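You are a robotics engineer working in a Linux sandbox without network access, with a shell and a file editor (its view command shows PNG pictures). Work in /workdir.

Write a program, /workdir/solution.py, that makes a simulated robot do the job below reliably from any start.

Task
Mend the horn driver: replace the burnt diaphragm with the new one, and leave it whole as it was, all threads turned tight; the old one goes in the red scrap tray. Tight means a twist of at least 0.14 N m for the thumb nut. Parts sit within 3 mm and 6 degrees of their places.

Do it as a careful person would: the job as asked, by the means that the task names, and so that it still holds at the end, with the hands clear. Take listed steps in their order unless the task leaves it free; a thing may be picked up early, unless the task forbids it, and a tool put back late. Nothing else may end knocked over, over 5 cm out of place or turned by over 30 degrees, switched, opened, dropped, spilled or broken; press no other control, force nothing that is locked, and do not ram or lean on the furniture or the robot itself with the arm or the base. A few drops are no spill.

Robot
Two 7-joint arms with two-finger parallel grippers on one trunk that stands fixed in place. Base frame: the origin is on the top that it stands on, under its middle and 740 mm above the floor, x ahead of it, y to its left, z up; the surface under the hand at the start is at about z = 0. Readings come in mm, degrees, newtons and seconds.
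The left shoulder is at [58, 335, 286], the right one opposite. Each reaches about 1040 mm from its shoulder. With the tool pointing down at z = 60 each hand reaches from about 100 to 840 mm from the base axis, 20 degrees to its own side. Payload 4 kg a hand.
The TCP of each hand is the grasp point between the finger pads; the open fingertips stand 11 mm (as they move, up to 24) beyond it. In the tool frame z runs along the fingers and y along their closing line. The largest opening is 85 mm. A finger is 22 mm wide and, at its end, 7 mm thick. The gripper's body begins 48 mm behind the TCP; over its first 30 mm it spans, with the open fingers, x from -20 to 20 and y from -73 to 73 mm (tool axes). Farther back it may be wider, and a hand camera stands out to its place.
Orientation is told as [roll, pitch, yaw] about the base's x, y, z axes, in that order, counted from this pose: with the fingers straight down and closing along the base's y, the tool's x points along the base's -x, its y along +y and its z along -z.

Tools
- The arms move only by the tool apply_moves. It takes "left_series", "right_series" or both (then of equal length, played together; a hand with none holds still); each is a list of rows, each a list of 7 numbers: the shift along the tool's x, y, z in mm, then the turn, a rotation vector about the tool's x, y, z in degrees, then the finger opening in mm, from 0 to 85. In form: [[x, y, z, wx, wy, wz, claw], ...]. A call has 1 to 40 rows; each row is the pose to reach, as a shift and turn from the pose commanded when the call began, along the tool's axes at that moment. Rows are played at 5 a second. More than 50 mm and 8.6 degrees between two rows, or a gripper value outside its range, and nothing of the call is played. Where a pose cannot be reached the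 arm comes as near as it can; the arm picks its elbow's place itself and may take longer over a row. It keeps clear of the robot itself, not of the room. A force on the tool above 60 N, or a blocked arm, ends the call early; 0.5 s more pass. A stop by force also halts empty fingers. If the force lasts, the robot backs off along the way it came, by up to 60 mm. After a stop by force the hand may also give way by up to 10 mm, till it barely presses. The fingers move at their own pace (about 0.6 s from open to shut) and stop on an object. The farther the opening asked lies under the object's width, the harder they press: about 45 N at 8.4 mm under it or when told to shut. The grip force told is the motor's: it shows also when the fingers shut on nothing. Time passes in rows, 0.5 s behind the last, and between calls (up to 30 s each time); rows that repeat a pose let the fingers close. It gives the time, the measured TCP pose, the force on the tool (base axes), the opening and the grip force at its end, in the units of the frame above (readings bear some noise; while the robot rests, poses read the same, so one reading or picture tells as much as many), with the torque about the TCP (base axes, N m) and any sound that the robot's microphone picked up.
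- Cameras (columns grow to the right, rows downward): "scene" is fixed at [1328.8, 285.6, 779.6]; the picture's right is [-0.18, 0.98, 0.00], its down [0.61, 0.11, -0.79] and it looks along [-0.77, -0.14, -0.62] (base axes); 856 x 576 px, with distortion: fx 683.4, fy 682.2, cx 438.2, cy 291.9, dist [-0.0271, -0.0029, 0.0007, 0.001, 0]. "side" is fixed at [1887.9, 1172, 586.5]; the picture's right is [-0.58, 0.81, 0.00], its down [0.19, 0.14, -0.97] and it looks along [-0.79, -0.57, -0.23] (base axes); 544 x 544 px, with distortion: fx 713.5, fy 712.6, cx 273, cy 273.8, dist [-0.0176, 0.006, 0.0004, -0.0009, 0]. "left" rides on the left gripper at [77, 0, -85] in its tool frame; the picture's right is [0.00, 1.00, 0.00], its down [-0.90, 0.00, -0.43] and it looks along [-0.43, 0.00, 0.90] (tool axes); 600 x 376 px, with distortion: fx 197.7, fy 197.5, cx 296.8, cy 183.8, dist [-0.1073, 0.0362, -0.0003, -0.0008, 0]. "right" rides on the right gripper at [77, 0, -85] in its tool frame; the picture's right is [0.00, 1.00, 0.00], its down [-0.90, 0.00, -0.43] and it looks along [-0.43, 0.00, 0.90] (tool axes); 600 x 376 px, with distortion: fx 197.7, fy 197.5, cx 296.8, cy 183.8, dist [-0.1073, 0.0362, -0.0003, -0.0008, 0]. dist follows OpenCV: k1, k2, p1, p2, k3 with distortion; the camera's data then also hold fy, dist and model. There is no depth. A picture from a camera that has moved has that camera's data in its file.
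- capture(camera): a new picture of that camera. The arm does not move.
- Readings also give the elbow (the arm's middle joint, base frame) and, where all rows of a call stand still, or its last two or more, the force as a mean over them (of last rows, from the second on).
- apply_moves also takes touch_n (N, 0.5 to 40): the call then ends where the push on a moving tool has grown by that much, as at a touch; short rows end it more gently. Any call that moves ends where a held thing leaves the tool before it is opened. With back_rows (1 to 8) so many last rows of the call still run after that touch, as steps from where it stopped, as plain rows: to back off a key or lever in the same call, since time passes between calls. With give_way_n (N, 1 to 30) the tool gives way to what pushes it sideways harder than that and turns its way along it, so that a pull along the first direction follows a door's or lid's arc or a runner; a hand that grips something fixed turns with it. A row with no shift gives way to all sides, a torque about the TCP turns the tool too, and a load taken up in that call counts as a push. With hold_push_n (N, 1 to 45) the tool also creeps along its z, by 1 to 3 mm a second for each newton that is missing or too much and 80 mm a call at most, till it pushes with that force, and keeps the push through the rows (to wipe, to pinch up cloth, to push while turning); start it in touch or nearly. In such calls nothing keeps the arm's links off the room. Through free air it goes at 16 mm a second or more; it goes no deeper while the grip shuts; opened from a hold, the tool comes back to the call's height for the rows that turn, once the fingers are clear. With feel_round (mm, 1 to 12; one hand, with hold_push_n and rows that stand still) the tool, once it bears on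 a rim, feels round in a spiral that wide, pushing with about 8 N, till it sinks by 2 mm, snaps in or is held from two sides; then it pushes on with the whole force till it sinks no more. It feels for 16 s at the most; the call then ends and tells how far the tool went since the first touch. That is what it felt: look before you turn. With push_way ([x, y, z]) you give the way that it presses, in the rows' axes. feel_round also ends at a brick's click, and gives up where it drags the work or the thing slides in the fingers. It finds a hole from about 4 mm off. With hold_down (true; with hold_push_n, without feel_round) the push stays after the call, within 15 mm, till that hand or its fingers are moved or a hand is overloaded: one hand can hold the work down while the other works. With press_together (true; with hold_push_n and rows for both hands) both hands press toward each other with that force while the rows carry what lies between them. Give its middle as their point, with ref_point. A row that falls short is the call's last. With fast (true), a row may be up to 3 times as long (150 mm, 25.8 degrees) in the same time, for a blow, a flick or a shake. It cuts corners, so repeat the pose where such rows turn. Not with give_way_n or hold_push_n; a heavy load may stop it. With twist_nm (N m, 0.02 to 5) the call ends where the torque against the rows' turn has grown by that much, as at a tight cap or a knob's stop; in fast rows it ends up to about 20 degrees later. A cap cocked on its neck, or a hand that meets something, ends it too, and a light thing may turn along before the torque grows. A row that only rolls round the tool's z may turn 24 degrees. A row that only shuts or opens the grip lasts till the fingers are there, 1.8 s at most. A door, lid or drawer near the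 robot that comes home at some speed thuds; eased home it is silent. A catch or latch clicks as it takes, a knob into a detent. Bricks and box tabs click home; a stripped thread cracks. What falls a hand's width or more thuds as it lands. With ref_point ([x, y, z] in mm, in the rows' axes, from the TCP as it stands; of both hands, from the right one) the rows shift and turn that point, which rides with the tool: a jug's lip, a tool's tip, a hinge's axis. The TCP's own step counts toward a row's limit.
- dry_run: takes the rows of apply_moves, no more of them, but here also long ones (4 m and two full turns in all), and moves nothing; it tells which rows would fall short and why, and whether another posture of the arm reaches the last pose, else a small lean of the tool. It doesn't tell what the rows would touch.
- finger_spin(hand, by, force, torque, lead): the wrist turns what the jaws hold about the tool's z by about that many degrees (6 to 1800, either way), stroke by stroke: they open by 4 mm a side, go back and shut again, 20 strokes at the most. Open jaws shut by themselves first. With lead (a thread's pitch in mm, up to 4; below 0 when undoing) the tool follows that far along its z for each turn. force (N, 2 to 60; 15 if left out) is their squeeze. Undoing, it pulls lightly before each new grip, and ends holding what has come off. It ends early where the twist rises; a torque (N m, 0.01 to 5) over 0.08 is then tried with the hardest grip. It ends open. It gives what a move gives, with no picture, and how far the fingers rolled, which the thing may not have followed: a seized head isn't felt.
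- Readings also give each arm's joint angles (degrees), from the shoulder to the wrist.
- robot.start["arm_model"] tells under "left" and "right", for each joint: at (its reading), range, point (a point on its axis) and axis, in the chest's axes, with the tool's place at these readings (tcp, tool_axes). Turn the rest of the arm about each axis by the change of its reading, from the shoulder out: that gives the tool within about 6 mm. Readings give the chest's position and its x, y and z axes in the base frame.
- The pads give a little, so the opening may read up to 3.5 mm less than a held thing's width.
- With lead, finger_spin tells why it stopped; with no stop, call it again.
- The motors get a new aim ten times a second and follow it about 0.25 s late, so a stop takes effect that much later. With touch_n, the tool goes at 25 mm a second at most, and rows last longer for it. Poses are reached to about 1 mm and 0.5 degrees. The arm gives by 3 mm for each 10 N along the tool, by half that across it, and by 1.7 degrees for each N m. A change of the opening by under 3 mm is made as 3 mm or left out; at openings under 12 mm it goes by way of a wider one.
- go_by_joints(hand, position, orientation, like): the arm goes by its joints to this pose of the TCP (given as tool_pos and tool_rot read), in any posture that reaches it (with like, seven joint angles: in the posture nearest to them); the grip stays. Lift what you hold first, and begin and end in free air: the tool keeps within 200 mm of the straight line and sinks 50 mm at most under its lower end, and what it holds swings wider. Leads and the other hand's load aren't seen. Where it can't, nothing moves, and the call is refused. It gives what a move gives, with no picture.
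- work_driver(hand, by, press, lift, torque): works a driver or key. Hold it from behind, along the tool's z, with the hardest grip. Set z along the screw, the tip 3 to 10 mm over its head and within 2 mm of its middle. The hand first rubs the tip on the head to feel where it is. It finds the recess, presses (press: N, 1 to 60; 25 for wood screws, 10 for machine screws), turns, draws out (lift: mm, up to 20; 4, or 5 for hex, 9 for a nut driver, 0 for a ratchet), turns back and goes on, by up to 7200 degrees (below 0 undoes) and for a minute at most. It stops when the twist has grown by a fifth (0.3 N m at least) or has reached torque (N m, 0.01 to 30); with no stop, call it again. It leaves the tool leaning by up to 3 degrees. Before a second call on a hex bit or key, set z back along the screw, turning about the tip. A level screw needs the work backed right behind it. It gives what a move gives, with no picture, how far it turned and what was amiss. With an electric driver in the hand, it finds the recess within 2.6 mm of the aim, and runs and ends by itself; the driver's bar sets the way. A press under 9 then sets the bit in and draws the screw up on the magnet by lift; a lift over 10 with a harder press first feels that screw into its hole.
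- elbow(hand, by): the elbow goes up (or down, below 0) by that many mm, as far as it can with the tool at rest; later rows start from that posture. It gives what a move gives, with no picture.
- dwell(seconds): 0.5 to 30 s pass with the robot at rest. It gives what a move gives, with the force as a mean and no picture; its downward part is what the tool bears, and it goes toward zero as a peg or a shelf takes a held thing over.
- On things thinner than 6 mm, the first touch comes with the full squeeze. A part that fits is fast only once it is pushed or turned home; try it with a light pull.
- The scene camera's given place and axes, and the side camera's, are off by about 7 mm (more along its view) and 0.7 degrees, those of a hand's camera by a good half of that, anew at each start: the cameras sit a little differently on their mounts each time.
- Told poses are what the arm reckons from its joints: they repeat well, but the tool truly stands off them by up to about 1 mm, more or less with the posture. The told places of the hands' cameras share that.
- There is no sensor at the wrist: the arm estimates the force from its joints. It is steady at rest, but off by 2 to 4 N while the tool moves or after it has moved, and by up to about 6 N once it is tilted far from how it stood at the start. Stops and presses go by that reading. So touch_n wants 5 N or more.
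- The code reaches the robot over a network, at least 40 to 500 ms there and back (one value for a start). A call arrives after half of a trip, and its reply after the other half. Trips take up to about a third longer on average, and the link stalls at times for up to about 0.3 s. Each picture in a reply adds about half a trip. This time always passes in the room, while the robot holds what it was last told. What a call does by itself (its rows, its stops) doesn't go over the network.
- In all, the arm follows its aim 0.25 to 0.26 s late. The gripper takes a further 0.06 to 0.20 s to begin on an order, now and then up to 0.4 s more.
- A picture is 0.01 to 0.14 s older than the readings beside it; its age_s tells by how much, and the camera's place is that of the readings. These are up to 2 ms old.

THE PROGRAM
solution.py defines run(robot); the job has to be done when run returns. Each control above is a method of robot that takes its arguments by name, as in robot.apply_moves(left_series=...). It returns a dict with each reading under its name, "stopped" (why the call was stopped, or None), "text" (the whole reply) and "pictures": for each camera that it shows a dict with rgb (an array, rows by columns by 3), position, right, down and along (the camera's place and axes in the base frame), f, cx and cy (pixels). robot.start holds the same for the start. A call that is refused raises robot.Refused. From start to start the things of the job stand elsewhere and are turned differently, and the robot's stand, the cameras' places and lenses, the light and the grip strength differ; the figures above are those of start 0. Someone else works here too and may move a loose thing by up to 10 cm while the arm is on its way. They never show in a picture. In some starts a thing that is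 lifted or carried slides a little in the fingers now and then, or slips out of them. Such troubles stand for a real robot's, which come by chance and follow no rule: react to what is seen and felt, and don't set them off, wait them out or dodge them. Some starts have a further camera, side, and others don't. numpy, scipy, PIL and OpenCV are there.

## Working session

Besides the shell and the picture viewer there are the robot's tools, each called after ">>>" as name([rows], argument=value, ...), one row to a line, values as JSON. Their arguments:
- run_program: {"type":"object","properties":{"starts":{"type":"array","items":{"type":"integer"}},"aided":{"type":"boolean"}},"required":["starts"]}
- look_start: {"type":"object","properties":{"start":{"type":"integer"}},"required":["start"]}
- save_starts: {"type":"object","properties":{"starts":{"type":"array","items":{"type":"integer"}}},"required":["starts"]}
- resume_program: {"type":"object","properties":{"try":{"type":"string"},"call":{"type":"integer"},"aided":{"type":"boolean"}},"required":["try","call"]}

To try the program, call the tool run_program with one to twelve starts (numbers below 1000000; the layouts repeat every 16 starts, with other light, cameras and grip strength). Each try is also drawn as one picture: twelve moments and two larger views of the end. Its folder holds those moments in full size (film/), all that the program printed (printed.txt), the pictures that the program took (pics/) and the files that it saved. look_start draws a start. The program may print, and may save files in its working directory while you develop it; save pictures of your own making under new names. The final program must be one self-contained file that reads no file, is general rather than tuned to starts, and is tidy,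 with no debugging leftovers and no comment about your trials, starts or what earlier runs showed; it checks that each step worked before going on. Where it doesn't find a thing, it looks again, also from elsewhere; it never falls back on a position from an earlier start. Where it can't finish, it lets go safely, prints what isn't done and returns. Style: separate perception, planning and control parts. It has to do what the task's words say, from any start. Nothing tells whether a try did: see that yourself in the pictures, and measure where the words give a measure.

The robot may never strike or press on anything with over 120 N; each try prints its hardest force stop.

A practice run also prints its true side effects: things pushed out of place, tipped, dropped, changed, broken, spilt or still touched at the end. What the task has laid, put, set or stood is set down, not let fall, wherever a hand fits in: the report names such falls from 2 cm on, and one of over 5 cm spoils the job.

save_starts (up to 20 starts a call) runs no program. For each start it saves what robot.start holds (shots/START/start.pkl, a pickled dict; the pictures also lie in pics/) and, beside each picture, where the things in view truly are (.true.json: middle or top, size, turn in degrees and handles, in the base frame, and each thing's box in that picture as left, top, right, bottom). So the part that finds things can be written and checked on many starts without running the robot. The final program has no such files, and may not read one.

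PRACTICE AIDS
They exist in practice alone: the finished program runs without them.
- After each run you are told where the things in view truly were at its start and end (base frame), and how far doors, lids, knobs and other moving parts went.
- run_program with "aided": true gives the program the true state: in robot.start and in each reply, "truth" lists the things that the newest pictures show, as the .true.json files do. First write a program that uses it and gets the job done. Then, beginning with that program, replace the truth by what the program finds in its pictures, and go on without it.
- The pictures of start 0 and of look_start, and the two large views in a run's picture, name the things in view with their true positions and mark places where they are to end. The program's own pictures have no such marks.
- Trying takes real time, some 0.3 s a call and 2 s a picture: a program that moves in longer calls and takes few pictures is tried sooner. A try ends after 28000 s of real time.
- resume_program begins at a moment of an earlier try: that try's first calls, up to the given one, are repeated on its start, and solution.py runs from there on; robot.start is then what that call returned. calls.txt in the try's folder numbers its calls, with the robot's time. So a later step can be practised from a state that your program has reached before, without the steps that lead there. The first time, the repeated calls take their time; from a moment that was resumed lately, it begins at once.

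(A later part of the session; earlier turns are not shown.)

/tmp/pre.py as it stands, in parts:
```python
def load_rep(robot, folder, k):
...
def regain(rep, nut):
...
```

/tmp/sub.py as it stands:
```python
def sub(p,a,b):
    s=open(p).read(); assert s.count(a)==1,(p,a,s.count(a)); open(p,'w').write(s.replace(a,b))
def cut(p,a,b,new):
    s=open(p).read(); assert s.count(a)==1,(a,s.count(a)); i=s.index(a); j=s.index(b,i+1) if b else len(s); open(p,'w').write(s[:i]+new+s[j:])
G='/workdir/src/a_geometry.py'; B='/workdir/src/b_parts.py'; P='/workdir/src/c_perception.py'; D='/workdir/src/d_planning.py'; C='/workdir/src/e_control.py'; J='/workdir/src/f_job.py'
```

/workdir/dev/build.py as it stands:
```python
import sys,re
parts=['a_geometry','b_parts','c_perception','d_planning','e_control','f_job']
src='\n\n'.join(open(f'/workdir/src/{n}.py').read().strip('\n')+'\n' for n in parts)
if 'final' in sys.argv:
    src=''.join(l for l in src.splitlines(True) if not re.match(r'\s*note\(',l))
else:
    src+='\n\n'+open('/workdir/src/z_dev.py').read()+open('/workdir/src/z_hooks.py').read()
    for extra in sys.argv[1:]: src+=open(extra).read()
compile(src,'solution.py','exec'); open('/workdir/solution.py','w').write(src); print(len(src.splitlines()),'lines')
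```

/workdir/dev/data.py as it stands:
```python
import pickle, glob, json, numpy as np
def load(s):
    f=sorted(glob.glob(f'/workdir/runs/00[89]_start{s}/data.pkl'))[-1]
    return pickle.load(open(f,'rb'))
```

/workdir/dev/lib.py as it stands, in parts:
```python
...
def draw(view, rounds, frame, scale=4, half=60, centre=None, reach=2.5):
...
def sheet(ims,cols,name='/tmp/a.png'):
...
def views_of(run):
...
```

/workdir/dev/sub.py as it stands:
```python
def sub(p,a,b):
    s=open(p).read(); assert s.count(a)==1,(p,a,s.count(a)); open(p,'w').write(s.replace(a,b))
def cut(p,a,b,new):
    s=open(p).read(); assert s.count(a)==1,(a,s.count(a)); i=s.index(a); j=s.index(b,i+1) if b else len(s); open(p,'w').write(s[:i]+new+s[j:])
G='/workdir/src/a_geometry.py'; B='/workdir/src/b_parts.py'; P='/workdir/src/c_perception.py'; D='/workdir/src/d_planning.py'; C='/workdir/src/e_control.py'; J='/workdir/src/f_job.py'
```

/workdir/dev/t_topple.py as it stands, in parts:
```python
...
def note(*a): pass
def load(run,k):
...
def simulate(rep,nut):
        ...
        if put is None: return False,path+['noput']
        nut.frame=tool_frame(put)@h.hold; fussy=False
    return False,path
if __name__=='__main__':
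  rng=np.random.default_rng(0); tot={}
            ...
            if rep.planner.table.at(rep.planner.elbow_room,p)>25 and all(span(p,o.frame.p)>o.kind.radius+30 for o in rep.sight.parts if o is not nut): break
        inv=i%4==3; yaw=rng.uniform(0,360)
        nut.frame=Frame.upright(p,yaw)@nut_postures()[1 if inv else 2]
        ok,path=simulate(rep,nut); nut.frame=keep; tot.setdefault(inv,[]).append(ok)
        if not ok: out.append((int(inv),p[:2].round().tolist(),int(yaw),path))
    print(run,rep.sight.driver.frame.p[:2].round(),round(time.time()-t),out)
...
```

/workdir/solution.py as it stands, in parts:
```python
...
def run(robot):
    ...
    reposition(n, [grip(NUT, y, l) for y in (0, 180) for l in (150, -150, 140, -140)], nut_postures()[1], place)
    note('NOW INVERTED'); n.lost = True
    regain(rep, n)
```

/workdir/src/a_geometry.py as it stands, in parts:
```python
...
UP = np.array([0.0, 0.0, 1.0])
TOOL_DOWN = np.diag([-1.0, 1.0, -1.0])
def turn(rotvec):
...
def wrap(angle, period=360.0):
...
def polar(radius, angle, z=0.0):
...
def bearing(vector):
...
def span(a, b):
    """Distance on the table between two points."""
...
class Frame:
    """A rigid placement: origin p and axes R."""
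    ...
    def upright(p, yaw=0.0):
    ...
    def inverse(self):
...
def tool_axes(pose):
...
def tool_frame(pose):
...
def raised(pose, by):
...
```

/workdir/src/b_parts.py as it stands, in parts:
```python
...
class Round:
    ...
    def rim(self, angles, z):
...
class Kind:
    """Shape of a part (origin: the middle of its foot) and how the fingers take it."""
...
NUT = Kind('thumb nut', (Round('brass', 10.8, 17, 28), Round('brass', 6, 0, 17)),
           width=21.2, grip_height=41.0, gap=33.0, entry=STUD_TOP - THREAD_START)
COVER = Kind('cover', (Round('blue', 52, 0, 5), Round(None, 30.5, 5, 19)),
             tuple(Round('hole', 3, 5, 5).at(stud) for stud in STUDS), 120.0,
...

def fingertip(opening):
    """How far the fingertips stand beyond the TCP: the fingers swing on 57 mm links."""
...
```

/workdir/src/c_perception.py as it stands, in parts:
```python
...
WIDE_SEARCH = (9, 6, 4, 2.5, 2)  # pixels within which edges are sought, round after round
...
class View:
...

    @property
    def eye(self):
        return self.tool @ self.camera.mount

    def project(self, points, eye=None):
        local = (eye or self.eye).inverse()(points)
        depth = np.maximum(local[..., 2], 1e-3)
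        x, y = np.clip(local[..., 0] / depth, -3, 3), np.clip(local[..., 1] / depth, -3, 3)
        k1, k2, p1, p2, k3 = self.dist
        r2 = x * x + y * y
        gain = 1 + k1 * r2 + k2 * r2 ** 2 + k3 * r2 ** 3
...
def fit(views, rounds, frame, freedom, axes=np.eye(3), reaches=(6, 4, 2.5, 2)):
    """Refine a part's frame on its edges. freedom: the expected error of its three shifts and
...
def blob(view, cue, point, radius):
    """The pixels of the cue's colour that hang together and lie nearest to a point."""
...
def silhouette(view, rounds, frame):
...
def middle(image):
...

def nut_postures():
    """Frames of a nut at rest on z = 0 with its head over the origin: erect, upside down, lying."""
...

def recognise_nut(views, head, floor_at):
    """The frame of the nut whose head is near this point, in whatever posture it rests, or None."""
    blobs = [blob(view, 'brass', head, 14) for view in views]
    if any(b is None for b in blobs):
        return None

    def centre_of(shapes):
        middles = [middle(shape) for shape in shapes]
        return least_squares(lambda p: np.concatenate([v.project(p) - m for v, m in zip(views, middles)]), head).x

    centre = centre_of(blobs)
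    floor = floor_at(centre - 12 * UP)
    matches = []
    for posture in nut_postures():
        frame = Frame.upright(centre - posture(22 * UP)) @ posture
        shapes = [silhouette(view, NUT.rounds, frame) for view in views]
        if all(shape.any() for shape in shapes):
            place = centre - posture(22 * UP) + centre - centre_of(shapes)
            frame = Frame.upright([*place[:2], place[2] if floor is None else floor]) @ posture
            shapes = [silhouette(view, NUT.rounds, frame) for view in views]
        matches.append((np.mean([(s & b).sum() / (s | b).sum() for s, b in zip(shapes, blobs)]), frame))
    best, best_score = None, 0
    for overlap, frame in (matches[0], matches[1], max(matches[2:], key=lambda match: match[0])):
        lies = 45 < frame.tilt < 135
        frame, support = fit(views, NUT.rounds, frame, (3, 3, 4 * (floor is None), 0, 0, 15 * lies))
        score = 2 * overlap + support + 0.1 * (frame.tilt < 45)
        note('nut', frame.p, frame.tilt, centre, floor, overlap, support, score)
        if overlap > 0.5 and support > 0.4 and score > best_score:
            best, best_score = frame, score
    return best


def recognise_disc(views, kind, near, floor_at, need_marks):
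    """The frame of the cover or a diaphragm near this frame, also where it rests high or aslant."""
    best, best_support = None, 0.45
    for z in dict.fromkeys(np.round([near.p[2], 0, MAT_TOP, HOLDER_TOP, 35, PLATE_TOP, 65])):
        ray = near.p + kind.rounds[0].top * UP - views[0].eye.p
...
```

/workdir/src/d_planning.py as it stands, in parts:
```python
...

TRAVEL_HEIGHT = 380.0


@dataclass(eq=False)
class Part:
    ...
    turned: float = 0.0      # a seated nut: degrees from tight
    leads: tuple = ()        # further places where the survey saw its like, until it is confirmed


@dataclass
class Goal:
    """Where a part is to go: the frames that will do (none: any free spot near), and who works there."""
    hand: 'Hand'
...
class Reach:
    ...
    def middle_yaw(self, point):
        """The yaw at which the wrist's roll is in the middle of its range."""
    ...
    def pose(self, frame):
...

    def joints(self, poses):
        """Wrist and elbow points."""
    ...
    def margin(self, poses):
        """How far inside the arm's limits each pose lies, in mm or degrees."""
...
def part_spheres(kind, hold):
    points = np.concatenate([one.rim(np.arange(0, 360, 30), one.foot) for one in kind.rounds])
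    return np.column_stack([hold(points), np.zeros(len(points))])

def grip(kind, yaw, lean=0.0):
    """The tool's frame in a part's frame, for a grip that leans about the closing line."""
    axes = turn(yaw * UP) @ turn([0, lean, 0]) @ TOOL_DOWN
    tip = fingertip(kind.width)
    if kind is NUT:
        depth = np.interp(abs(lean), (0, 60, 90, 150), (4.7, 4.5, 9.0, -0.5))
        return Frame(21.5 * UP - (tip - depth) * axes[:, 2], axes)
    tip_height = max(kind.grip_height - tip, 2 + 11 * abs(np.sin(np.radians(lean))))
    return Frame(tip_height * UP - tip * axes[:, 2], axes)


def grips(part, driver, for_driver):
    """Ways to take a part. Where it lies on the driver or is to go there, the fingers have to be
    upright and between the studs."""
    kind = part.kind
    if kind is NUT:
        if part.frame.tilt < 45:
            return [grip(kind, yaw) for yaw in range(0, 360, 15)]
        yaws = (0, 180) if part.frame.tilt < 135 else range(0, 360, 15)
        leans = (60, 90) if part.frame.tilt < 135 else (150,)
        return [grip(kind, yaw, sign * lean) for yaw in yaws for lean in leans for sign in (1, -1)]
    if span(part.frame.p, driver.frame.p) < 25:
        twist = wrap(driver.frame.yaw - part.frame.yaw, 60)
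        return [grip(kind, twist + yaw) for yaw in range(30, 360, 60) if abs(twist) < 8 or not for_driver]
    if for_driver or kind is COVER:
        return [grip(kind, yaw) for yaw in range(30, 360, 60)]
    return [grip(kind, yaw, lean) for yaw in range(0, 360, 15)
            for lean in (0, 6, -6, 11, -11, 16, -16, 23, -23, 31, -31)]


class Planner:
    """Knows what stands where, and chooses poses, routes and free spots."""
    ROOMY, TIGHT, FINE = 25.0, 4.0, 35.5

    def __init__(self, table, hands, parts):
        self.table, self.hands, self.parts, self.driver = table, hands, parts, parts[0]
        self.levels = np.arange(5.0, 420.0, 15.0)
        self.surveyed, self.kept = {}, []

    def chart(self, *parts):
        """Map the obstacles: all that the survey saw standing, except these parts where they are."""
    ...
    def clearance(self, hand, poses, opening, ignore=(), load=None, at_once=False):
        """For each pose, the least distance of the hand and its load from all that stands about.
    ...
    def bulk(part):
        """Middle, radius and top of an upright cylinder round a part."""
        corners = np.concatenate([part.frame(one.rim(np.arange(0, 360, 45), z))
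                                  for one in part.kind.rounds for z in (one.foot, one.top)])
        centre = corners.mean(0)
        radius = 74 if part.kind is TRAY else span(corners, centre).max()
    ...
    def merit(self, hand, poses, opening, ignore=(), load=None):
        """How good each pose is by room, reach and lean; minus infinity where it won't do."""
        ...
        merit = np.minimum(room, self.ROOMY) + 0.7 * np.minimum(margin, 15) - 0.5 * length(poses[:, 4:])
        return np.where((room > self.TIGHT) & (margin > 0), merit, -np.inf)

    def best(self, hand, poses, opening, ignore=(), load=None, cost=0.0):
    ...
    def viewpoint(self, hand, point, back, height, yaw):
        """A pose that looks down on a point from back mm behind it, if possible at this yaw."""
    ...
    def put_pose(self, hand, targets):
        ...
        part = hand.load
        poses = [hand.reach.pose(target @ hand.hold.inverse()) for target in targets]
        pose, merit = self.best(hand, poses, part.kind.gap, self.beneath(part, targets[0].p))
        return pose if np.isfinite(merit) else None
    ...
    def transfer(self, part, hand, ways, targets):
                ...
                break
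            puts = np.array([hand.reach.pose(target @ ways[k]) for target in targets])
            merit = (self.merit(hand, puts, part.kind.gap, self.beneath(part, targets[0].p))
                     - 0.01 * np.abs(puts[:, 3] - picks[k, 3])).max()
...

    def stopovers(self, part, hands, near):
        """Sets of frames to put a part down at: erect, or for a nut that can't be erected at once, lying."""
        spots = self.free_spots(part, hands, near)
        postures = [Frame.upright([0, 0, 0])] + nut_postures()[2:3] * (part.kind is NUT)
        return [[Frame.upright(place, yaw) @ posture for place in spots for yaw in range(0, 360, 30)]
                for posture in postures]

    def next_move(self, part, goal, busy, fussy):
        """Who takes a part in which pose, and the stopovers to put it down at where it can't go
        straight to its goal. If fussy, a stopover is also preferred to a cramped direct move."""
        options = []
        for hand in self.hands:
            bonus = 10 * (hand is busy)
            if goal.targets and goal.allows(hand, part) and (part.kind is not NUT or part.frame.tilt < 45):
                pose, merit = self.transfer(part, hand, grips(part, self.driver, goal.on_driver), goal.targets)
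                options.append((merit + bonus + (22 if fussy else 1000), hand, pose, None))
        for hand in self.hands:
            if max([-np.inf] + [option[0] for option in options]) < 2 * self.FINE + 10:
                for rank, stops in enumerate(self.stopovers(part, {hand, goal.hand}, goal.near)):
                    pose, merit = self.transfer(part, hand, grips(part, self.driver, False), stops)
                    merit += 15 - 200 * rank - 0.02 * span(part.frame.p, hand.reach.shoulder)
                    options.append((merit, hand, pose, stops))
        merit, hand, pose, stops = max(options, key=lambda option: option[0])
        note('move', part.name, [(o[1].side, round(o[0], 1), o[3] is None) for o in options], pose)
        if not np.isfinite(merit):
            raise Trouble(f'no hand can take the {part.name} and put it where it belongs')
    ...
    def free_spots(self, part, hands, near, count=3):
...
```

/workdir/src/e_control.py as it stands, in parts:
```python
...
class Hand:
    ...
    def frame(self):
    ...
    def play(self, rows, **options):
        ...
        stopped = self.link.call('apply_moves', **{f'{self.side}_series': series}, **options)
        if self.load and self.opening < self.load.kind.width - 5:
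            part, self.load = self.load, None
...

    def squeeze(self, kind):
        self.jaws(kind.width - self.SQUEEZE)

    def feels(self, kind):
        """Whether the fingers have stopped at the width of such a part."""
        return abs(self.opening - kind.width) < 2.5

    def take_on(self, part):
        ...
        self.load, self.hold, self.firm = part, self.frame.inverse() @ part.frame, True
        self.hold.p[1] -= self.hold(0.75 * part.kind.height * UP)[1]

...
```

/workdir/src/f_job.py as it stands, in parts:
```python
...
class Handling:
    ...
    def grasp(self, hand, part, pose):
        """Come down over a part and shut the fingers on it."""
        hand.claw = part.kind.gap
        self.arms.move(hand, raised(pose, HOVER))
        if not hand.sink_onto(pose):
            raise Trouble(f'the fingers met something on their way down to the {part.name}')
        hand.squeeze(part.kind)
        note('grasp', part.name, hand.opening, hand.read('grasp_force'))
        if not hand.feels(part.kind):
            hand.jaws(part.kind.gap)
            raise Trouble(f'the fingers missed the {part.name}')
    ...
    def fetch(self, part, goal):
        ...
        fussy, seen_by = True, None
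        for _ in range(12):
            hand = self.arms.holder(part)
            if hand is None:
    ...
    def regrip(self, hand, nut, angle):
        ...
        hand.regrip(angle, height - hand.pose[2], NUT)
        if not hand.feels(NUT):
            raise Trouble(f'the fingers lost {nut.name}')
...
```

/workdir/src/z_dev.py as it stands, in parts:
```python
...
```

```bash
cd /workdir && cat > dev/moves.py <<'E'
import pickle,glob,sys,numpy as np,re
for f in sorted(sum([glob.glob(f'/workdir/runs/{p}*/views.pkl') for p in sys.argv[1:]],[])):
    try: vs=pickle.load(open(f,'rb'))
    except Exception: continue
    L=open(f.replace('views.pkl','log.txt')).read().splitlines(); busy={}; flag=False
    for l in L:
        m=re.search(r'view (\d+)',l)
        if m: busy[int(m.group(1))]=flag; flag=False
        elif re.search(r' (grasp|down|fit|started|TROUBLE|tighten) ',l): flag=True
    out=[]; prev=None
    for i,v in enumerate(vs):
        T=[(t['name'],np.array(t.get('centre') or t.get('top'))) for t in v.get('truth') or [] if t['name'] in('thumb nut','new diaphragm','burnt diaphragm','driver back cover','horn driver','red scrap tray')]
        if prev and not busy.get(i):
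            for n,p in T:
                same=[q for m,q in prev if m==n]
                if same and len(same)==sum(m==n for m,_ in T) and min(np.linalg.norm(q-p) for q in same)>8 and p[2]<45: out.append((i,n,p.tolist()))
        prev=T
    print(f.split('/')[-2],len(vs),out, len([l for l in L if 'slipped' in l]))
E
python3 dev/moves.py 00[5-9] 010 011 012 014 2>&1 | cut -c1-200
```

```text
010_start0 10 [] 0
010_start10 61 [] 1
010_start13 74 [] 0
010_start14 12 [] 0
011_start0 58 [] 0
011_start12 22 [] 0
011_start14 60 [] 0
011_start4 20 [] 1
012_start10 52 [] 1
012_start11 61 [] 0
012_start12 59 [] 0
012_start4 51 [] 0
014_start1 54 [] 1
014_start2 78 [] 3
014_start3 58 [] 0
014_start5 62 [] 0
014_start6 54 [] 0
014_start7 63 [] 0
014_start8 60 [] 0
014_start9 54 [] 0
```

```bash
cd /workdir && for f in runs/0{0[5-9],10,11,12,14}_*/log.txt; do awk -v f=$f '$2=="spot"{ if (t==$1) print f, $0; t=$1 }' $f; done 2>/dev/null | cut -c1-120 | head; cat > /tmp/y.py <<'E'
__name__='x'
exec(open('/workdir/dev/t_topple.py').read())
rep=load('014_start2',8); P=rep.planner; nut=rep.sight.nuts[1]
print([(p.name,p.frame.p.round().tolist()) for p in rep.sight.parts])
nut.frame=Frame.upright([349,251,0],262)@nut_postures()[2]
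for h in P.hands:
    ways=grips(nut,P.driver,False); picks=np.array([h.reach.pose(nut.frame@w) for w in ways])
    print(h.side,picks.round(),P.clearance(h,picks,NUT.gap,[nut]).round(),h.reach.margin(picks).round(),sep='\n')
E
python3 /tmp/y.py
```

```text
Traceback (most recent call last):
  File "/tmp/y.py", line 2, in <module>
    exec(open('/workdir/dev/t_topple.py').read())
    ~~~~^^^^^^^^^^^^^^^^^^^^^^^^^^^^^^^^^^^^^^^^^
  File "<string>", line 1, in <module>
  File "<string>", line 4, in <module>
  File "<string>", line 815, in <module>
AttributeError: 'NoneType' object has no attribute '__dict__'. Did you mean: '__dir__'?
```

```bash
cd /workdir && sed -i "s/^if __name__=='__main__':/if len(sys.argv)>2:/" dev/t_topple.py && sed -i 1d /tmp/y.py && python3 /tmp/y.py | tr -s ' ' | cut -c1-330
```

```text
[('horn driver', [334.0, 397.0, 0.0]), ('scrap tray', [677.0, -114.0, 15.0]), ('new diaphragm', [334.0, 397.0, 52.0]), ('burnt diaphragm', [679.0, -115.0, 15.0]), ('cover', [334.0, 397.0, 52.0]), ('thumb nut 1', [275.0, 550.0, 0.0]), ('thumb nut 2', [424.0, 310.0, 0.0]), ('thumb nut 3', [260.0, 490.0, 0.0])]
right
[[ 350. 261. 28. -98. -30. 4.]
 [ 350. 261. -6. -98. -149. 21.]
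 [ 349. 251. 26. -98. 0. 0.]
 [ 349. 251. -5. -278. -0. 0.]
 [ 350. 261. -6. -278. -149. 21.]
 [ 350. 261. 28. -278. -30. 4.]
 [ 349. 251. -5. -98. -0. 0.]
 [ 349. 251. 26. -278. -0. -0.]]
[ -26. -327. -2. -29. -327. 1. -8. -29.]
[ -79. -254. 75. -10. -254. -79. 75. -10.]
left
[[ 350. 261. 28. -98. -30. 4.]
 [ 350. 261. -6. -98. -149. 21.]
 [ 349. 251. 26. -98. 0. 0.]
 [ 349. 251. -5. -278. -0. 0.]
 [ 350. 261. -6. -278. -149. 21.]
 [ 350. 261. 28. -278. -30. 4.]
 [ 349. 251. -5. -98. -0. 0.]
 [ 349. 251. 26. -278. -0. -0.]]
[ -26. -327. -2. -29. -327. 1. -8. -29.]
[ 15. -71. 55. 54. -71. -13. 54. 58.]
```

```bash
cd /workdir && cat > /tmp/y.py <<'E'
exec(open('/workdir/dev/lib.py').read())
vs=views_of('018_start1'); pair=vs[2:4]
f=recognise_nut(pair,np.array([281,85,8.]),lambda p:0.)
print([t for t in pair[1].d['truth'] if t['name']=='thumb nut'][-1])
ims=[draw(v,NUT.rounds,f,8,25) for v in pair]
g,s=fit(pair,NUT.rounds,f,(3,3,3,15,15,15),reaches=WIDE_SEARCH); print(g.p,g.tilt,s,g(14*UP))
ims+=[draw(v,NUT.rounds,g,8,25) for v in pair]
sheet(ims,4)
E
python3 /tmp/y.py | cut -c1-300
```

```text
    0.0 nut [279.34, 80.95, 0.0] 0.0 [281.79, 85.26, 10.42] 0.0 0.62 0.4 1.74
    0.0 nut [285.87, 83.76, 28.0] 180.0 [281.79, 85.26, 10.42] 0.0 0.68 0.44 1.8
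    0.0 nut [295.79, 76.86, 10.8] 90.0 [281.79, 85.26, 10.42] 0.0 0.85 0.48 2.17
{'name': 'thumb nut', 'centre': [285.0, 83.0, 10.0], 'size': [22.0, 22.0, 28.0], 'yaw': -175.0, 'tilt': 75, 'foot_top_z': [-7.0, 26.0]}
[295.43205705  76.0798074    6.32680876] 70.64138413153947 0.7449664429530202 [285.01296412  84.1980739   10.96752548]
```

View /tmp/a.png

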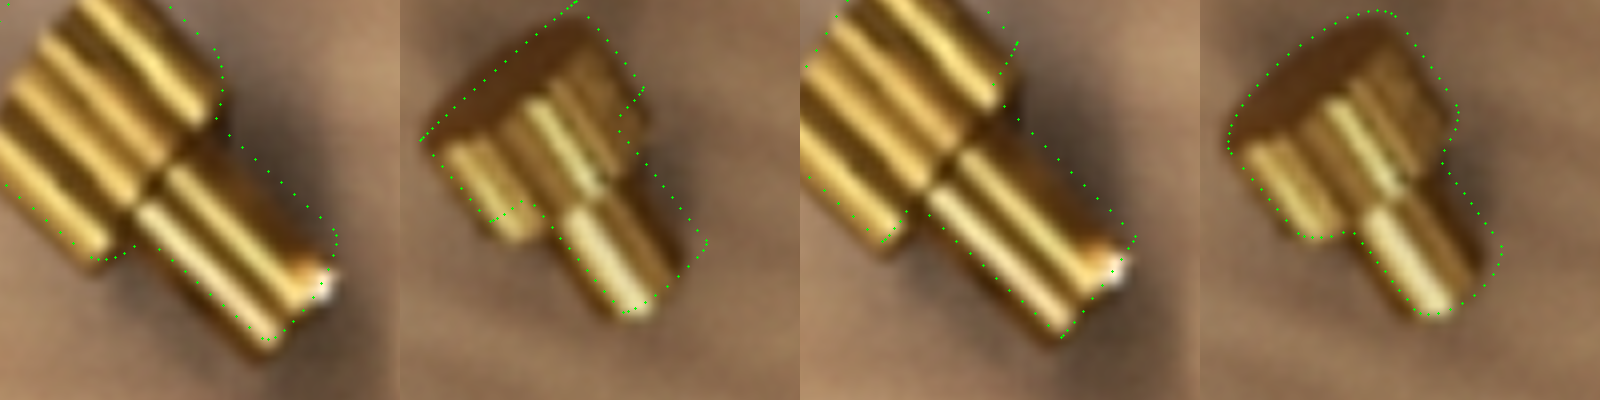

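```bash
cd /workdir && python3 - <<'E'
exec(open('/workdir/dev/sub.py').read())
sub(B,'''    @property
    def shape(self):''','''    @property
    def corners(self):
        return np.concatenate([one.rim(np.arange(0, 360, 45), z) for one in self.rounds for z in (one.foot, one.top)])

    def width_in(self, hold):
        """Its width between the pads, when held at this frame in the tool."""
        return self.height if abs(hold.R[1, 2]) > 0.7 else self.width

    @property
    def shape(self):''')
sub(B,'''def fingertip(opening):''','''def resting_nut(tilt):
    """The frame of a nut that rests on z = 0 at this tilt, with its head over the origin."""
    tilted = Frame(np.zeros(3), turn([0, tilt, 0]))
    return Frame(-np.array([tilted(NUT_HEAD)[0], 0, tilted(NUT.corners)[:, 2].min()]), tilted.R)


def fingertip(opening):''')
sub(B,'''COVER = Kind(''','''NUT_HEAD = 22.0 * UP
ERECT, DROOPING, LEVEL, INVERTED = 0.0, 75.0, 90.0, 180.0  # tilts at which a nut can rest
COVER = Kind(''')
cut(P,"def nut_postures():","def recognise_disc(",'''def recognise_nut(views, head, floor_at):
    """The frame of the nut whose head is near this point, in whatever posture it rests, or None."""
    blobs = [blob(view, 'brass', head, 14) for view in views]
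    if any(b is None for b in blobs):
        return None

    def centre_of(shapes):
        middles = [middle(shape) for shape in shapes]
        return least_squares(lambda p: np.concatenate([v.project(p) - m for v, m in zip(views, middles)]), head).x

    def match(posture):
        """How well the blobs overlap with a nut in this posture, and its frame."""
        place = centre - posture(NUT_HEAD)
        shapes = [silhouette(view, NUT.rounds, Frame.upright(place) @ posture) for view in views]
        if all(shape.any() for shape in shapes):
            place = place + centre - centre_of(shapes)
        frame = Frame.upright([*place[:2], place[2] if floor is None else floor]) @ posture
        shapes = [silhouette(view, NUT.rounds, frame) for view in views]
        return np.mean([(s & b).sum() / (s | b).sum() for s, b in zip(shapes, blobs)]), frame

    centre = centre_of(blobs)
    floor = floor_at(centre - 12 * UP)
    best, best_score = None, 0
    for tilt in (ERECT, DROOPING, LEVEL, INVERTED):
        lies = tilt in (DROOPING, LEVEL)
        postures = [Frame.upright([0, 0, 0], yaw) @ resting_nut(tilt) for yaw in range(0, 360 if lies else 1, 20)]
        overlap, frame = max(map(match, postures), key=lambda pair: pair[0])
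        frame, support = fit(views, NUT.rounds, frame, (3, 3, 4 * (floor is None), 0, 0, 15 * lies))
        score = 2 * overlap + support + 0.1 * (tilt == ERECT)
        note('nut', frame.p, frame.tilt, centre, floor, overlap, support, score)
        if overlap > 0.5 and support > 0.4 and score > best_score:
            best, best_score = frame, score
    return best


''')
cut(D,"def grip(kind, yaw, lean=0.0):","class Planner:",'''def grip(kind, yaw, lean=0.0):
    """The tool's frame in an upright part's frame, for a grip that leans about the closing line."""
    axes = turn(yaw * UP) @ turn([0, lean, 0]) @ TOOL_DOWN
    tip = fingertip(kind.width)
    tip_height = max(kind.grip_height - tip, 2 + FINGER_HALF_WIDTH * abs(np.sin(np.radians(lean))))
    return Frame(tip_height * UP - tip * axes[:, 2], axes)


def toppled_grips(frame):
    """Ways to take a nut that is not erect: across its head and, if it lies, also by its two ends."""
    floor, heading = frame(NUT.corners)[:, 2].min(), bearing(frame.R[:, 2])
    if frame.tilt > 135:
        choices = product([NUT_HEAD], range(0, 360, 30), (0, 20, -20, 30, -30))
    else:
        choices = [*product([NUT_HEAD], heading + np.array([0, 180]), range(-45, 46, 15)),
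                   *product([NUT.height / 2 * UP], heading + np.array([90, 270]), (0, 25, -25))]
    ways = []
    for point, yaw, lean in choices:
        axes = turn(yaw * UP) @ turn([0, lean, 0]) @ TOOL_DOWN
        tip_height = floor + 2 + FINGER_HALF_WIDTH * abs(axes[2, 0])
        to_tip = (tip_height - frame(point)[2]) / axes[2, 2]
        ways.append(frame.inverse() @ Frame(frame(point) + (to_tip - fingertip(NUT.width)) * axes[:, 2], axes))
    return ways


def grips(part, driver, for_driver):
    """Ways to take a part. Where a disc lies on the driver or is to go there, the fingers have to
    be upright and between the studs."""
    kind = part.kind
    if kind is NUT:
        return toppled_grips(part.frame) if part.toppled else [grip(kind, yaw) for yaw in range(0, 360, 15)]
    if span(part.frame.p, driver.frame.p) < 25:
        twist = wrap(driver.frame.yaw - part.frame.yaw, 60)
        return [grip(kind, twist + yaw) for yaw in range(30, 360, 60) if abs(twist) < 8 or not for_driver]
    if for_driver or kind is COVER:
        return [grip(kind, yaw) for yaw in range(30, 360, 60)]
    return [grip(kind, yaw, lean) for yaw in range(0, 360, 15)
            for lean in (0, 6, -6, 11, -11, 16, -16, 23, -23, 31, -31)]


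''')
sub(D,"TRAVEL_HEIGHT = 380.0\n","TRAVEL_HEIGHT = 380.0\nFINGER_HALF_WIDTH = 11.0\n")
sub(D,'''    leads: tuple = ()        # further places where the survey saw its like, until it is confirmed
''','''    leads: tuple = ()        # further places where the survey saw its like, until it is confirmed

    @property
    def toppled(self):
        return self.frame.tilt > 45
''')
sub(D,'''        corners = np.concatenate([part.frame(one.rim(np.arange(0, 360, 45), z))
                                  for one in part.kind.rounds for z in (one.foot, one.top)])
''','''        corners = part.frame(part.kind.corners)
''')
sub(D,'''        return np.where((room > self.TIGHT) & (margin > 0), merit, -np.inf)
''','''        rise = np.abs(tool_axes(poses)[:, 2])
        over_table = poses[:, 2] - rise @ [FINGER_HALF_WIDTH, opening / 2, fingertip(opening)]
        return np.where((room > self.TIGHT) & (margin > 0) & (over_table > -0.5), merit, -np.inf)
''')
cut(D,"    def stopovers(self, part, hands, near):","    def next_move(",'''    def stopovers(self, part, hands, near):
        """Sets of frames to put a part down at, the best set first: erect; for a toppled nut that
        can't be erected at once, lying or upside down such that the next move gets it further."""
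        spots = self.free_spots(part, hands, near, 14 if part.toppled else 3)
        stops = [Frame.upright(place, yaw) for place in spots for yaw in range(0, 360, 30)]
        targets = stops
        yield targets
        if part.toppled and stops:
            for tilt in (LEVEL, INVERTED) if part.frame.tilt > 135 else (part.frame.tilt,):
                targets = self._leading_to(targets, part, resting_nut(tilt), stops)
                yield targets

    def _leading_to(self, targets, nut, posture, stops):
        """The best frames of a nut in this posture at the stops for being taken on to a target."""
        frames = [stop @ posture for stop in stops]
        merits = np.full(len(frames), -np.inf)
        for hand, way in product(self.hands, toppled_grips(posture) if targets else ()):
            put = self.merit(hand, hand.reach.poses(targets, way), NUT.gap, [nut]).max()
            if np.isfinite(put):
                merits = np.maximum(merits, put + self.merit(hand, hand.reach.poses(frames, way), NUT.gap, [nut]))
        return [frames[k] for k in np.argsort(-merits)[:60] if np.isfinite(merits[k])]

''')
sub(D,'''    def joints(self, poses):''','''    def poses(self, frames, way):
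        """Tool poses for holding a part in one way at each of the frames."""
        return np.array([self.pose(frame @ way) for frame in frames])

    def joints(self, poses):''')
sub(D,"        poses = [hand.reach.pose(target @ hand.hold.inverse()) for target in targets]\n","        poses = hand.reach.poses(targets, hand.hold.inverse())\n")
sub(D,"            puts = np.array([hand.reach.pose(target @ ways[k]) for target in targets])\n","            puts = hand.reach.poses(targets, ways[k])\n")
sub(D,"(part.kind is not NUT or part.frame.tilt < 45):","not part.toppled:")
sub(D,'''                    options.append((merit, hand, pose, stops))
''','''                    options.append((merit, hand, pose, stops))
                    if np.isfinite(merit):
                        break
''')
sub(D,"    points = np.concatenate([one.rim(np.arange(0, 360, 30), one.foot) for one in kind.rounds])","    points = np.concatenate([one.rim(np.arange(0, 360, 30), one.foot) for one in kind.rounds])")
sub(C,"self.opening < self.load.kind.width - 5:","self.opening < self.load.kind.width_in(self.hold) - 5:")
sub(C,'''    def squeeze(self, kind):
        self.jaws(kind.width - self.SQUEEZE)

    def feels(self, kind):
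        """Whether the fingers have stopped at the width of such a part."""
        return abs(self.opening - kind.width) < 2.5
''','''    def feels(self, width):
        """Whether the fingers have stopped at this width."""
        return abs(self.opening - width) < 2.5
''')
sub(C,"self.hold(0.75 * part.kind.height * UP)[1]","self.hold(part.kind.height / 2 * UP)[1]")
sub(J,'''        hand.claw = part.kind.gap
        self.arms.move(hand, raised(pose, HOVER))''','''        width = part.kind.width_in(tool_frame(pose).inverse() @ part.frame)
        hand.claw = gap = part.kind.gap + width - part.kind.width
        self.arms.move(hand, raised(pose, HOVER))''')
sub(J,"        hand.squeeze(part.kind)\n","        hand.jaws(width - Hand.SQUEEZE)\n")
sub(J,'''        if not hand.feels(part.kind):
            hand.jaws(part.kind.gap)''','''        if not hand.feels(width):
            hand.jaws(gap)''')
sub(J,"hand.feels(NUT)","hand.feels(NUT.width)")
s=open('/workdir/dev/t_topple.py').read()
s=s.replace("nut_postures()[1 if inv else 2]","resting_nut(180 if inv else [75,90][i%2])")
s=s.replace("if not ok: out","if not ok or len(path)>4: out")
open('/workdir/dev/t_topple.py','w').write(s)
E
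(python3 dev/t_topple.py 12 014_start{2,3,5} & python3 dev/t_topple.py 12 014_start{6,7,8,9}; wait) 2>&1 | cut -c1-330
```

```text
014_start2 [334. 397.] 33 [(1, [313.0, 505.0], 194, []), (0, [461.0, 347.0], 241, []), (1, [339.0, 297.0], 111, []), (0, [478.0, 266.0], 81, []), (1, [330.0, 531.0], 299, [])]
014_start3 [357. 263.] 79 [(1, [504.0, 387.0], 208, [('l', 0), ('l', 0), ('l', 0), ('l', 0), ('l', 0)])]
014_start5 [407. 406.] 34 [(0, [529.0, 254.0], 201, []), (1, [241.0, 483.0], 213, []), (1, [580.0, 296.0], 45, [])]
{False: (np.float64(0.89), 27), True: (np.float64(0.33), 9)}
014_start6 [360. 169.] 77 [(1, [283.0, 27.0], 0, [('l', 0), ('l', 0), ('l', 0), ('l', 0), ('l', 0)])]
014_start7 [365. 368.] 39 [(0, [570.0, 410.0], 299, []), (1, [361.0, 594.0], 18, []), (1, [448.0, 321.0], 358, []), (1, [389.0, 558.0], 310, [])]
014_start8 [438. 282.] 69 [(1, [488.0, 438.0], 263, [('l', 0), ('l', 0), ('l', 0), ('l', 0), ('l', 0)]), (1, [265.0, 171.0], 199, [])]
014_start9 [286. 173.] 49 [(1, [207.0, 332.0], 154, [])]
{False: (np.float64(0.97), 36), True: (np.float64(0.42), 12)}
```

```bash
cd /workdir && python3 - <<'E'
exec(open('/workdir/dev/sub.py').read())
sub(D,"        return [frames[k] for k in np.argsort(-merits)[:60] if np.isfinite(merits[k])]\n","        return [frame for frame, merit in zip(frames, merits) if merit > merits.max() - 35]\n")
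sub(D,'''"""The best frames of a nut in this posture at the stops for being taken on to a target."""''','''"""Frames of a nut in this posture at the stops from which it is easily taken on to a target."""''')
sub(D,"(0, 20, -20, 30, -30))","(0, 25, -25, 35, -35))")
sub(D,'''        choices = product([NUT_HEAD], range(0, 360, 30), (0, 25, -25, 35, -35))
''','''        choices = [(NUT_HEAD + frame.R.T @ polar(lean / 7, yaw), yaw, lean)
                   for yaw, lean in product(range(0, 360, 30), (0, 25, -25, 38, -38))]
''')
E
cat > /tmp/y.py <<'E'
exec(open('/workdir/dev/lib.py').read())
f=resting_nut(180)
for w in toppled_grips(f)[:5]:
    t=f@w; print([t([x,0,24.4]).round(1).tolist() for x in (-11,11)])
E
python3 /tmp/y.py
```

```text
[[11.0, 0.0, 2.0], [-11.0, 0.0, 2.0]]
[[13.8, 0.0, 2.0], [-6.1, 0.0, 11.3]]
[[6.1, 0.0, 11.3], [-13.8, 0.0, 2.0]]
[[16.2, 0.0, 2.0], [-1.1, 0.0, 15.5]]
[[1.1, 0.0, 15.5], [-16.2, 0.0, 2.0]]
```

```bash
cd /workdir && sed -i 's/NUT_HEAD + frame.R.T @ polar(lean \/ 7, yaw)/NUT_HEAD - frame.R.T @ polar(lean \/ 7, yaw)/' src/d_planning.py && python3 /tmp/y.py | tail -2 && sed -i 's/inv=i%4==3/inv=i%4==3 or "INV" in os.environ/' dev/t_topple.py && (INV=1 python3 dev/t_topple.py 5 014_start{2,3,5} & INV=1 python3 dev/t_topple.py 5 014_start{6,7,8,9}; wait) 2>&1 | cut -c1-330
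```

```text
[[5.4, 0.0, 2.0], [-11.9, 0.0, 15.5]]
[[11.9, 0.0, 15.5], [-5.4, 0.0, 2.0]]
014_start2 [334. 397.] 19 [(1, [327.0, 555.0], 292, []), (1, [349.0, 251.0], 262, []), (1, [351.0, 492.0], 308, []), (1, [313.0, 505.0], 194, []), (1, [461.0, 347.0], 241, [])]
014_start3 [357. 263.] 30 [(1, [499.0, 407.0], 259, []), (1, [457.0, 246.0], 174, []), (1, [468.0, 295.0], 115, []), (1, [480.0, 308.0], 283, []), (1, [530.0, 132.0], 21, [])]
014_start5 [407. 406.] 24 [(1, [420.0, 589.0], 162, []), (1, [317.0, 595.0], 18, []), (1, [523.0, 392.0], 32, []), (1, [357.0, 610.0], 241, []), (1, [362.0, 484.0], 131, [])]
{True: (np.float64(0.0), 15)}
014_start6 [360. 169.] 26 [(1, [234.0, 197.0], 14, []), (1, [355.0, -97.0], 328, []), (1, [474.0, 200.0], 195, []), (1, [283.0, 27.0], 0, []), (1, [374.0, 27.0], 310, [])]
014_start7 [365. 368.] 26 [(1, [326.0, 579.0], 152, []), (1, [536.0, 406.0], 241, []), (1, [229.0, 495.0], 138, []), (1, [449.0, 493.0], 246, []), (1, [469.0, 293.0], 140, [])]
014_start8 [438. 282.] 28 [(1, [385.0, 358.0], 189, []), (1, [255.0, 210.0], 320, []), (1, [274.0, 429.0], 205, []), (1, [343.0, 456.0], 320, []), (1, [277.0, 162.0], 30, [])]
014_start9 [286. 173.] 28 [(1, [219.0, 341.0], 54, []), (1, [356.0, -120.0], 83, []), (1, [292.0, 324.0], 71, []), (1, [198.0, 270.0], 107, []), (1, [361.0, 29.0], 339, [])]
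{True: (np.float64(0.0), 20)}
```

```bash
cd /workdir && sed -i 's/polar(lean \/ 7, yaw)/polar(lean \/ 10, yaw)/; s/(over_table > -0.5)/(over_table > -2)/; s/(0, 25, -25, 38, -38)/(0, 27, -27, 38, -38)/' src/d_planning.py && (INV=1 python3 dev/t_topple.py 5 014_start{2,3,5} & INV=1 python3 dev/t_topple.py 5 014_start{6,7,8,9}; wait) 2>&1 | cut -c1-330
```

```text
014_start2 [334. 397.] 68 [(1, [327.0, 555.0], 292, [('l', 0), ('l', 27), ('l', 27), ('l', 27), ('l', 27)]), (1, [349.0, 251.0], 262, []), (1, [351.0, 492.0], 308, []), (1, [313.0, 505.0], 194, [('l', 0), ('l', 27), ('l', 27), ('l', 26), ('l', 27)]), (1, [461.0, 347.0], 241, [])]
014_start3 [357. 263.] 65 []
014_start5 [407. 406.] 87 [(1, [420.0, 589.0], 162, [('l', 0), ('l', 0), ('l', 0), ('l', 0), ('l', 0)]), (1, [317.0, 595.0], 18, []), (1, [523.0, 392.0], 32, []), (1, [357.0, 610.0], 241, [('l', 0), ('l', 0), ('l', 0), ('l', 0), ('l', 0)]), (1, [362.0, 484.0], 131, [])]
{True: (np.float64(0.33), 15)}
014_start6 [360. 169.] 120 [(1, [234.0, 197.0], 14, [('r', 0), ('l', 0), ('r', 0), ('r', 0), ('r', 0)]), (1, [283.0, 27.0], 0, [('l', 0), ('r', 0), ('r', 0), ('r', 0), ('r', 0)])]
014_start7 [365. 368.] 66 [(1, [469.0, 293.0], 140, [])]
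014_start8 [438. 282.] 69 [(1, [255.0, 210.0], 320, []), (1, [274.0, 429.0], 205, [('l', 27), ('l', 0), ('l', 0), ('l', 0), ('l', 0)]), (1, [277.0, 162.0], 30, [])]
014_start9 [286. 173.] 59 [(1, [356.0, -120.0], 83, [('r', 37), ('r', 14)]), (1, [361.0, 29.0], 339, [('r', 0), ('r', 38), ('r', 14)])]
{True: (np.float64(0.6), 20)}
```

```bash
cd /workdir && python3 - <<'E'
exec(open('/workdir/dev/sub.py').read())
cut(D,"    def stopovers(self, part, hands, near):","    def next_move(",'''    def stopovers(self, part, hands, near):
        """Sets of frames to put a part down at, the best set first. A toppled nut that can't be
        stood up at once is put where the next move gets it further."""
        spots = self.free_spots(part, hands, near, 14 if part.toppled else 3)
        stops = [Frame.upright(place, yaw) for place in spots for yaw in range(0, 360, 30)]
        if part.frame.tilt > 135:
            for posture in map(resting_nut, (TIPPING, INVERTED)):
                yield [stop @ posture for stop in stops]
        else:
            yield stops
            if part.toppled and stops:
                yield self._easy_to_erect(part, stops)

    def _easy_to_erect(self, nut, stops):
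        """Frames for a lying nut at the stops, from which it is easily stood up at one of them."""
        posture = resting_nut(nut.frame.tilt)
        frames = [stop @ posture for stop in stops]
        merits = np.full(len(frames), -np.inf)
        for hand, way in product(self.hands, toppled_grips(posture)):
            put = self.merit(hand, hand.reach.poses(stops, way), NUT.gap, [nut]).max()
            if np.isfinite(put):
                merits = np.maximum(merits, put + self.merit(hand, hand.reach.poses(frames, way), NUT.gap, [nut]))
        return [frame for frame, merit in zip(frames, merits) if merit > merits.max() - 15]

''')
sub(D,"(0, 27, -27, 38, -38)","(0, 20, -20, 32, -32)")
sub(B,'''ERECT, DROOPING, LEVEL, INVERTED = 0.0, 75.0, 90.0, 180.0  # tilts at which a nut can rest
''','''ERECT, DROOPING, LEVEL, INVERTED = 0.0, 75.0, 90.0, 180.0  # tilts at which a nut can rest
TIPPING = 112.0  # let go at this tilt, it settles on its side
''')
sub(J,"        for _ in range(12):\n            hand = self.arms.holder(part)","        for _ in range(18):\n            hand = self.arms.holder(part)")
s=open('/workdir/dev/t_topple.py').read()
s=s.replace("nut.frame=tool_frame(put)@h.hold; fussy=False","""nut.frame=tool_frame(put)@h.hold; fussy=False
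        if 100<nut.frame.tilt<130: nut.frame=Frame.upright(nut.frame(NUT_HEAD)*[1,1,0],bearing(nut.frame.R[:,2])+np.random.normal()*10)@resting_nut(np.random.choice([75,90]))""")
open('/workdir/dev/t_topple.py','w').write(s)
E
(INV=1 python3 dev/t_topple.py 5 014_start{2,3,5} & INV=1 python3 dev/t_topple.py 5 014_start{6,7,8,9}; wait) 2>&1 | cut -c1-330
```

```text
014_start2 [334. 397.] 26 [(1, [327.0, 555.0], 292, [('l', 0), ('l', 0), ('l', 0), ('l', 30), ('l', 0)]), (1, [349.0, 251.0], 262, [('r', 20), ('r', 20), ('r', 0), ('l', 29), ('l', 0)]), (1, [351.0, 492.0], 308, [('l', 0), ('l', 0), ('l', 31), ('l', 0), ('l', 29)]), (1, [313.0, 505.0], 194, [('l', 0), ('l', 0), ('l', 0), ('l', 2
014_start3 [357. 263.] 21 [(1, [457.0, 246.0], 174, [('l', 0), ('l', 31), ('r', 0), ('l', 30), ('r', 0)]), (1, [530.0, 132.0], 21, [('l', 0), ('r', 20), ('l', 0), ('r', 29), ('r', 0)])]
014_start5 [407. 406.] 16 [(1, [523.0, 392.0], 32, []), (1, [357.0, 610.0], 241, [('l', 0), ('l', 0), ('l', 0), ('l', 0), ('l', 0)])]
{True: (np.float64(0.8), 15)}
014_start6 [360. 169.] 25 [(1, [474.0, 200.0], 195, [('l', 0), ('l', 0), ('l', 0), ('l', 0), ('l', 0)]), (1, [374.0, 27.0], 310, [('r', 0), ('r', 31), ('r', 0), ('r', 30), ('l', 0)])]
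014_start7 [365. 368.] 19 [(1, [469.0, 293.0], 140, [('l', 20), ('l', 31), ('r', 29)])]
014_start8 [438. 282.] 23 []
014_start9 [286. 173.] 20 [(1, [361.0, 29.0], 339, [('r', 0), ('l', 20), ('l', 0), ('l', 29), ('r', 0)])]
{True: (np.float64(0.9), 20)}
```

```bash
cd /workdir && cat > /tmp/x.py <<'E'
@guarded
def run(robot):
    rep = load_rep(robot, '014_start1', 4); H, P, S = rep.handling, rep.planner, rep.sight
    right, left = rep.arms.hands
    def reposition(nut, ways, posture):
        right.claw = NUT.gap
        while not S.locate(right, nut, right.reach.middle_yaw(nut.frame.p)): pass
        targets = [Frame.upright(place, yaw) @ posture for place in P.free_spots(nut, [right], nut.frame.p, 6) for yaw in range(0, 360, 30)]
        pose, merit = P.transfer(nut, right, ways(), targets); note('REPOS', pose, merit)
        H.grasp(right, nut, pose); H.lift(right, nut); H.set_down(right, targets)
    n = max(S.nuts, key=lambda n: n.frame.p[0])
    right.claw = NUT.gap; S.locate(right, n, right.reach.middle_yaw(n.frame.p))
    try:
        reposition(n, lambda: toppled_grips(n.frame), resting_nut(155))
    except Exception as e: note('REPOS FAILED', repr(e))
    note('NOW INVERTED'); n.lost = True
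    regain(rep, n)
    for n in S.nuts[1:]:
        hand, low, high = H.turner(n); seat = S.driver.frame @ n.seat
        h = H.fetch(n, Goal(hand, seat.p, tuple(seat @ Frame.upright([0, 0, 0], yaw) for yaw in range(0, 360, 45)), True))
        rep.arms.move(h, P.viewpoint(h, S.driver.frame.p, 75, 138, h.pose[3]))
        note('DROP')
        h.load = None; n.frame = h.load_frame; n.lost = True
        h.claw = 60; h.shift(polar(40, bearing(S.driver.frame.p - h.pose[:3])), 10)
        regain(rep, n)
E
python3 dev/build.py /tmp/pre.py /tmp/x.py
```

```text
2247 lines
```

>>> resume_program(try="014_start1", call=159, aided=true)

```text
start 1: the program ran to its end; ended at 971 s after 274 calls; force stops 0; side effects: none; picture: runs/019_start1/film.png
truly, at the start (base frame, mm): horn driver middle [294.0, 242.0, 34.0], turned 108.0 degrees; new diaphragm middle [721.0, -423.0, 27.0], turned 4.0 degrees; driver back cover middle [294.0, 242.0, 62.0], turned 108.0 degrees; thumb nut middle [254.0, 230.0, 71.0], turned 108.0 degrees; thumb nut middle [325.0, 214.0, 71.0], turned 108.0 degrees; thumb nut middle [303.0, 284.0, 71.0], turned 108.0 degrees; red scrap tray top [700.0, -285.0, 15.0], turned -179.0 degrees; horn driver leaflet middle [656.0, -33.0, 133.0], turned -2.0 degrees; teal tour t-shirt middle [734.0, 249.0, 41.0], its own corners (two of the hem, then the upper outer ends) [[690.0, 113.0, 2.0], [716.0, 249.0, 1.0], [811.0, 163.0, 3.0], [655.0, 179.0, 1.0]], the middle of its top edge [743.0, 388.0, 9.0], 13% lying open
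truly, at the end (base frame, mm): horn driver middle [294.0, 242.0, 34.0], turned 107.0 degrees; new diaphragm middle [721.0, -423.0, 27.0], turned 4.0 degrees; driver back cover middle [294.0, 243.0, 62.0], turned 107.0 degrees; thumb nut middle [353.0, 277.0, 14.0], turned -119.0 degrees; thumb nut middle [426.0, 324.0, 14.0], turned 163.0 degrees; thumb nut middle [605.0, 403.0, 10.0], turned 176.0 degrees; red scrap tray top [700.0, -285.0, 15.0], turned -179.0 degrees; teal tour t-shirt middle [734.0, 249.0, 41.0], its own corners (two of the hem, then the upper outer ends) [[690.0, 113.0, 2.0], [716.0, 249.0, 1.0], [811.0, 163.0, 3.0], [655.0, 179.0, 1.0]], the middle of its top edge [743.0, 388.0, 9.0], 13% lying open; horn driver leaflet middle [656.0, -33.0, 133.0], turned -2.0 degrees
the thumb nut 1 cannot be got hold of; trying again
no hand can take the thumb nut 1 and put it where it belongs; trying again
no hand can take the thumb nut 1 and put it where it belongs; trying again
no hand can take the thumb nut 1 and put it where it belongs; trying again
no hand can take the thumb nut 1 and put it where it belongs; trying again
FAILED no hand can take the thumb nut 1 and put it where it belongs
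no hand can take the thumb nut 2 and put it where it belongs; trying again
no hand can take the thumb nut 2 and put it where it belongs; trying again
no hand can take the thumb nut 2 and put it where it belongs; trying again
no hand can take the thumb nut 2 and put it where it belongs; trying again
no hand can take the thumb nut 2 and put it where it belongs; trying again
FAILED no hand can take the thumb nut 2 and put it where it belongs
fitted thumb nut 3
```

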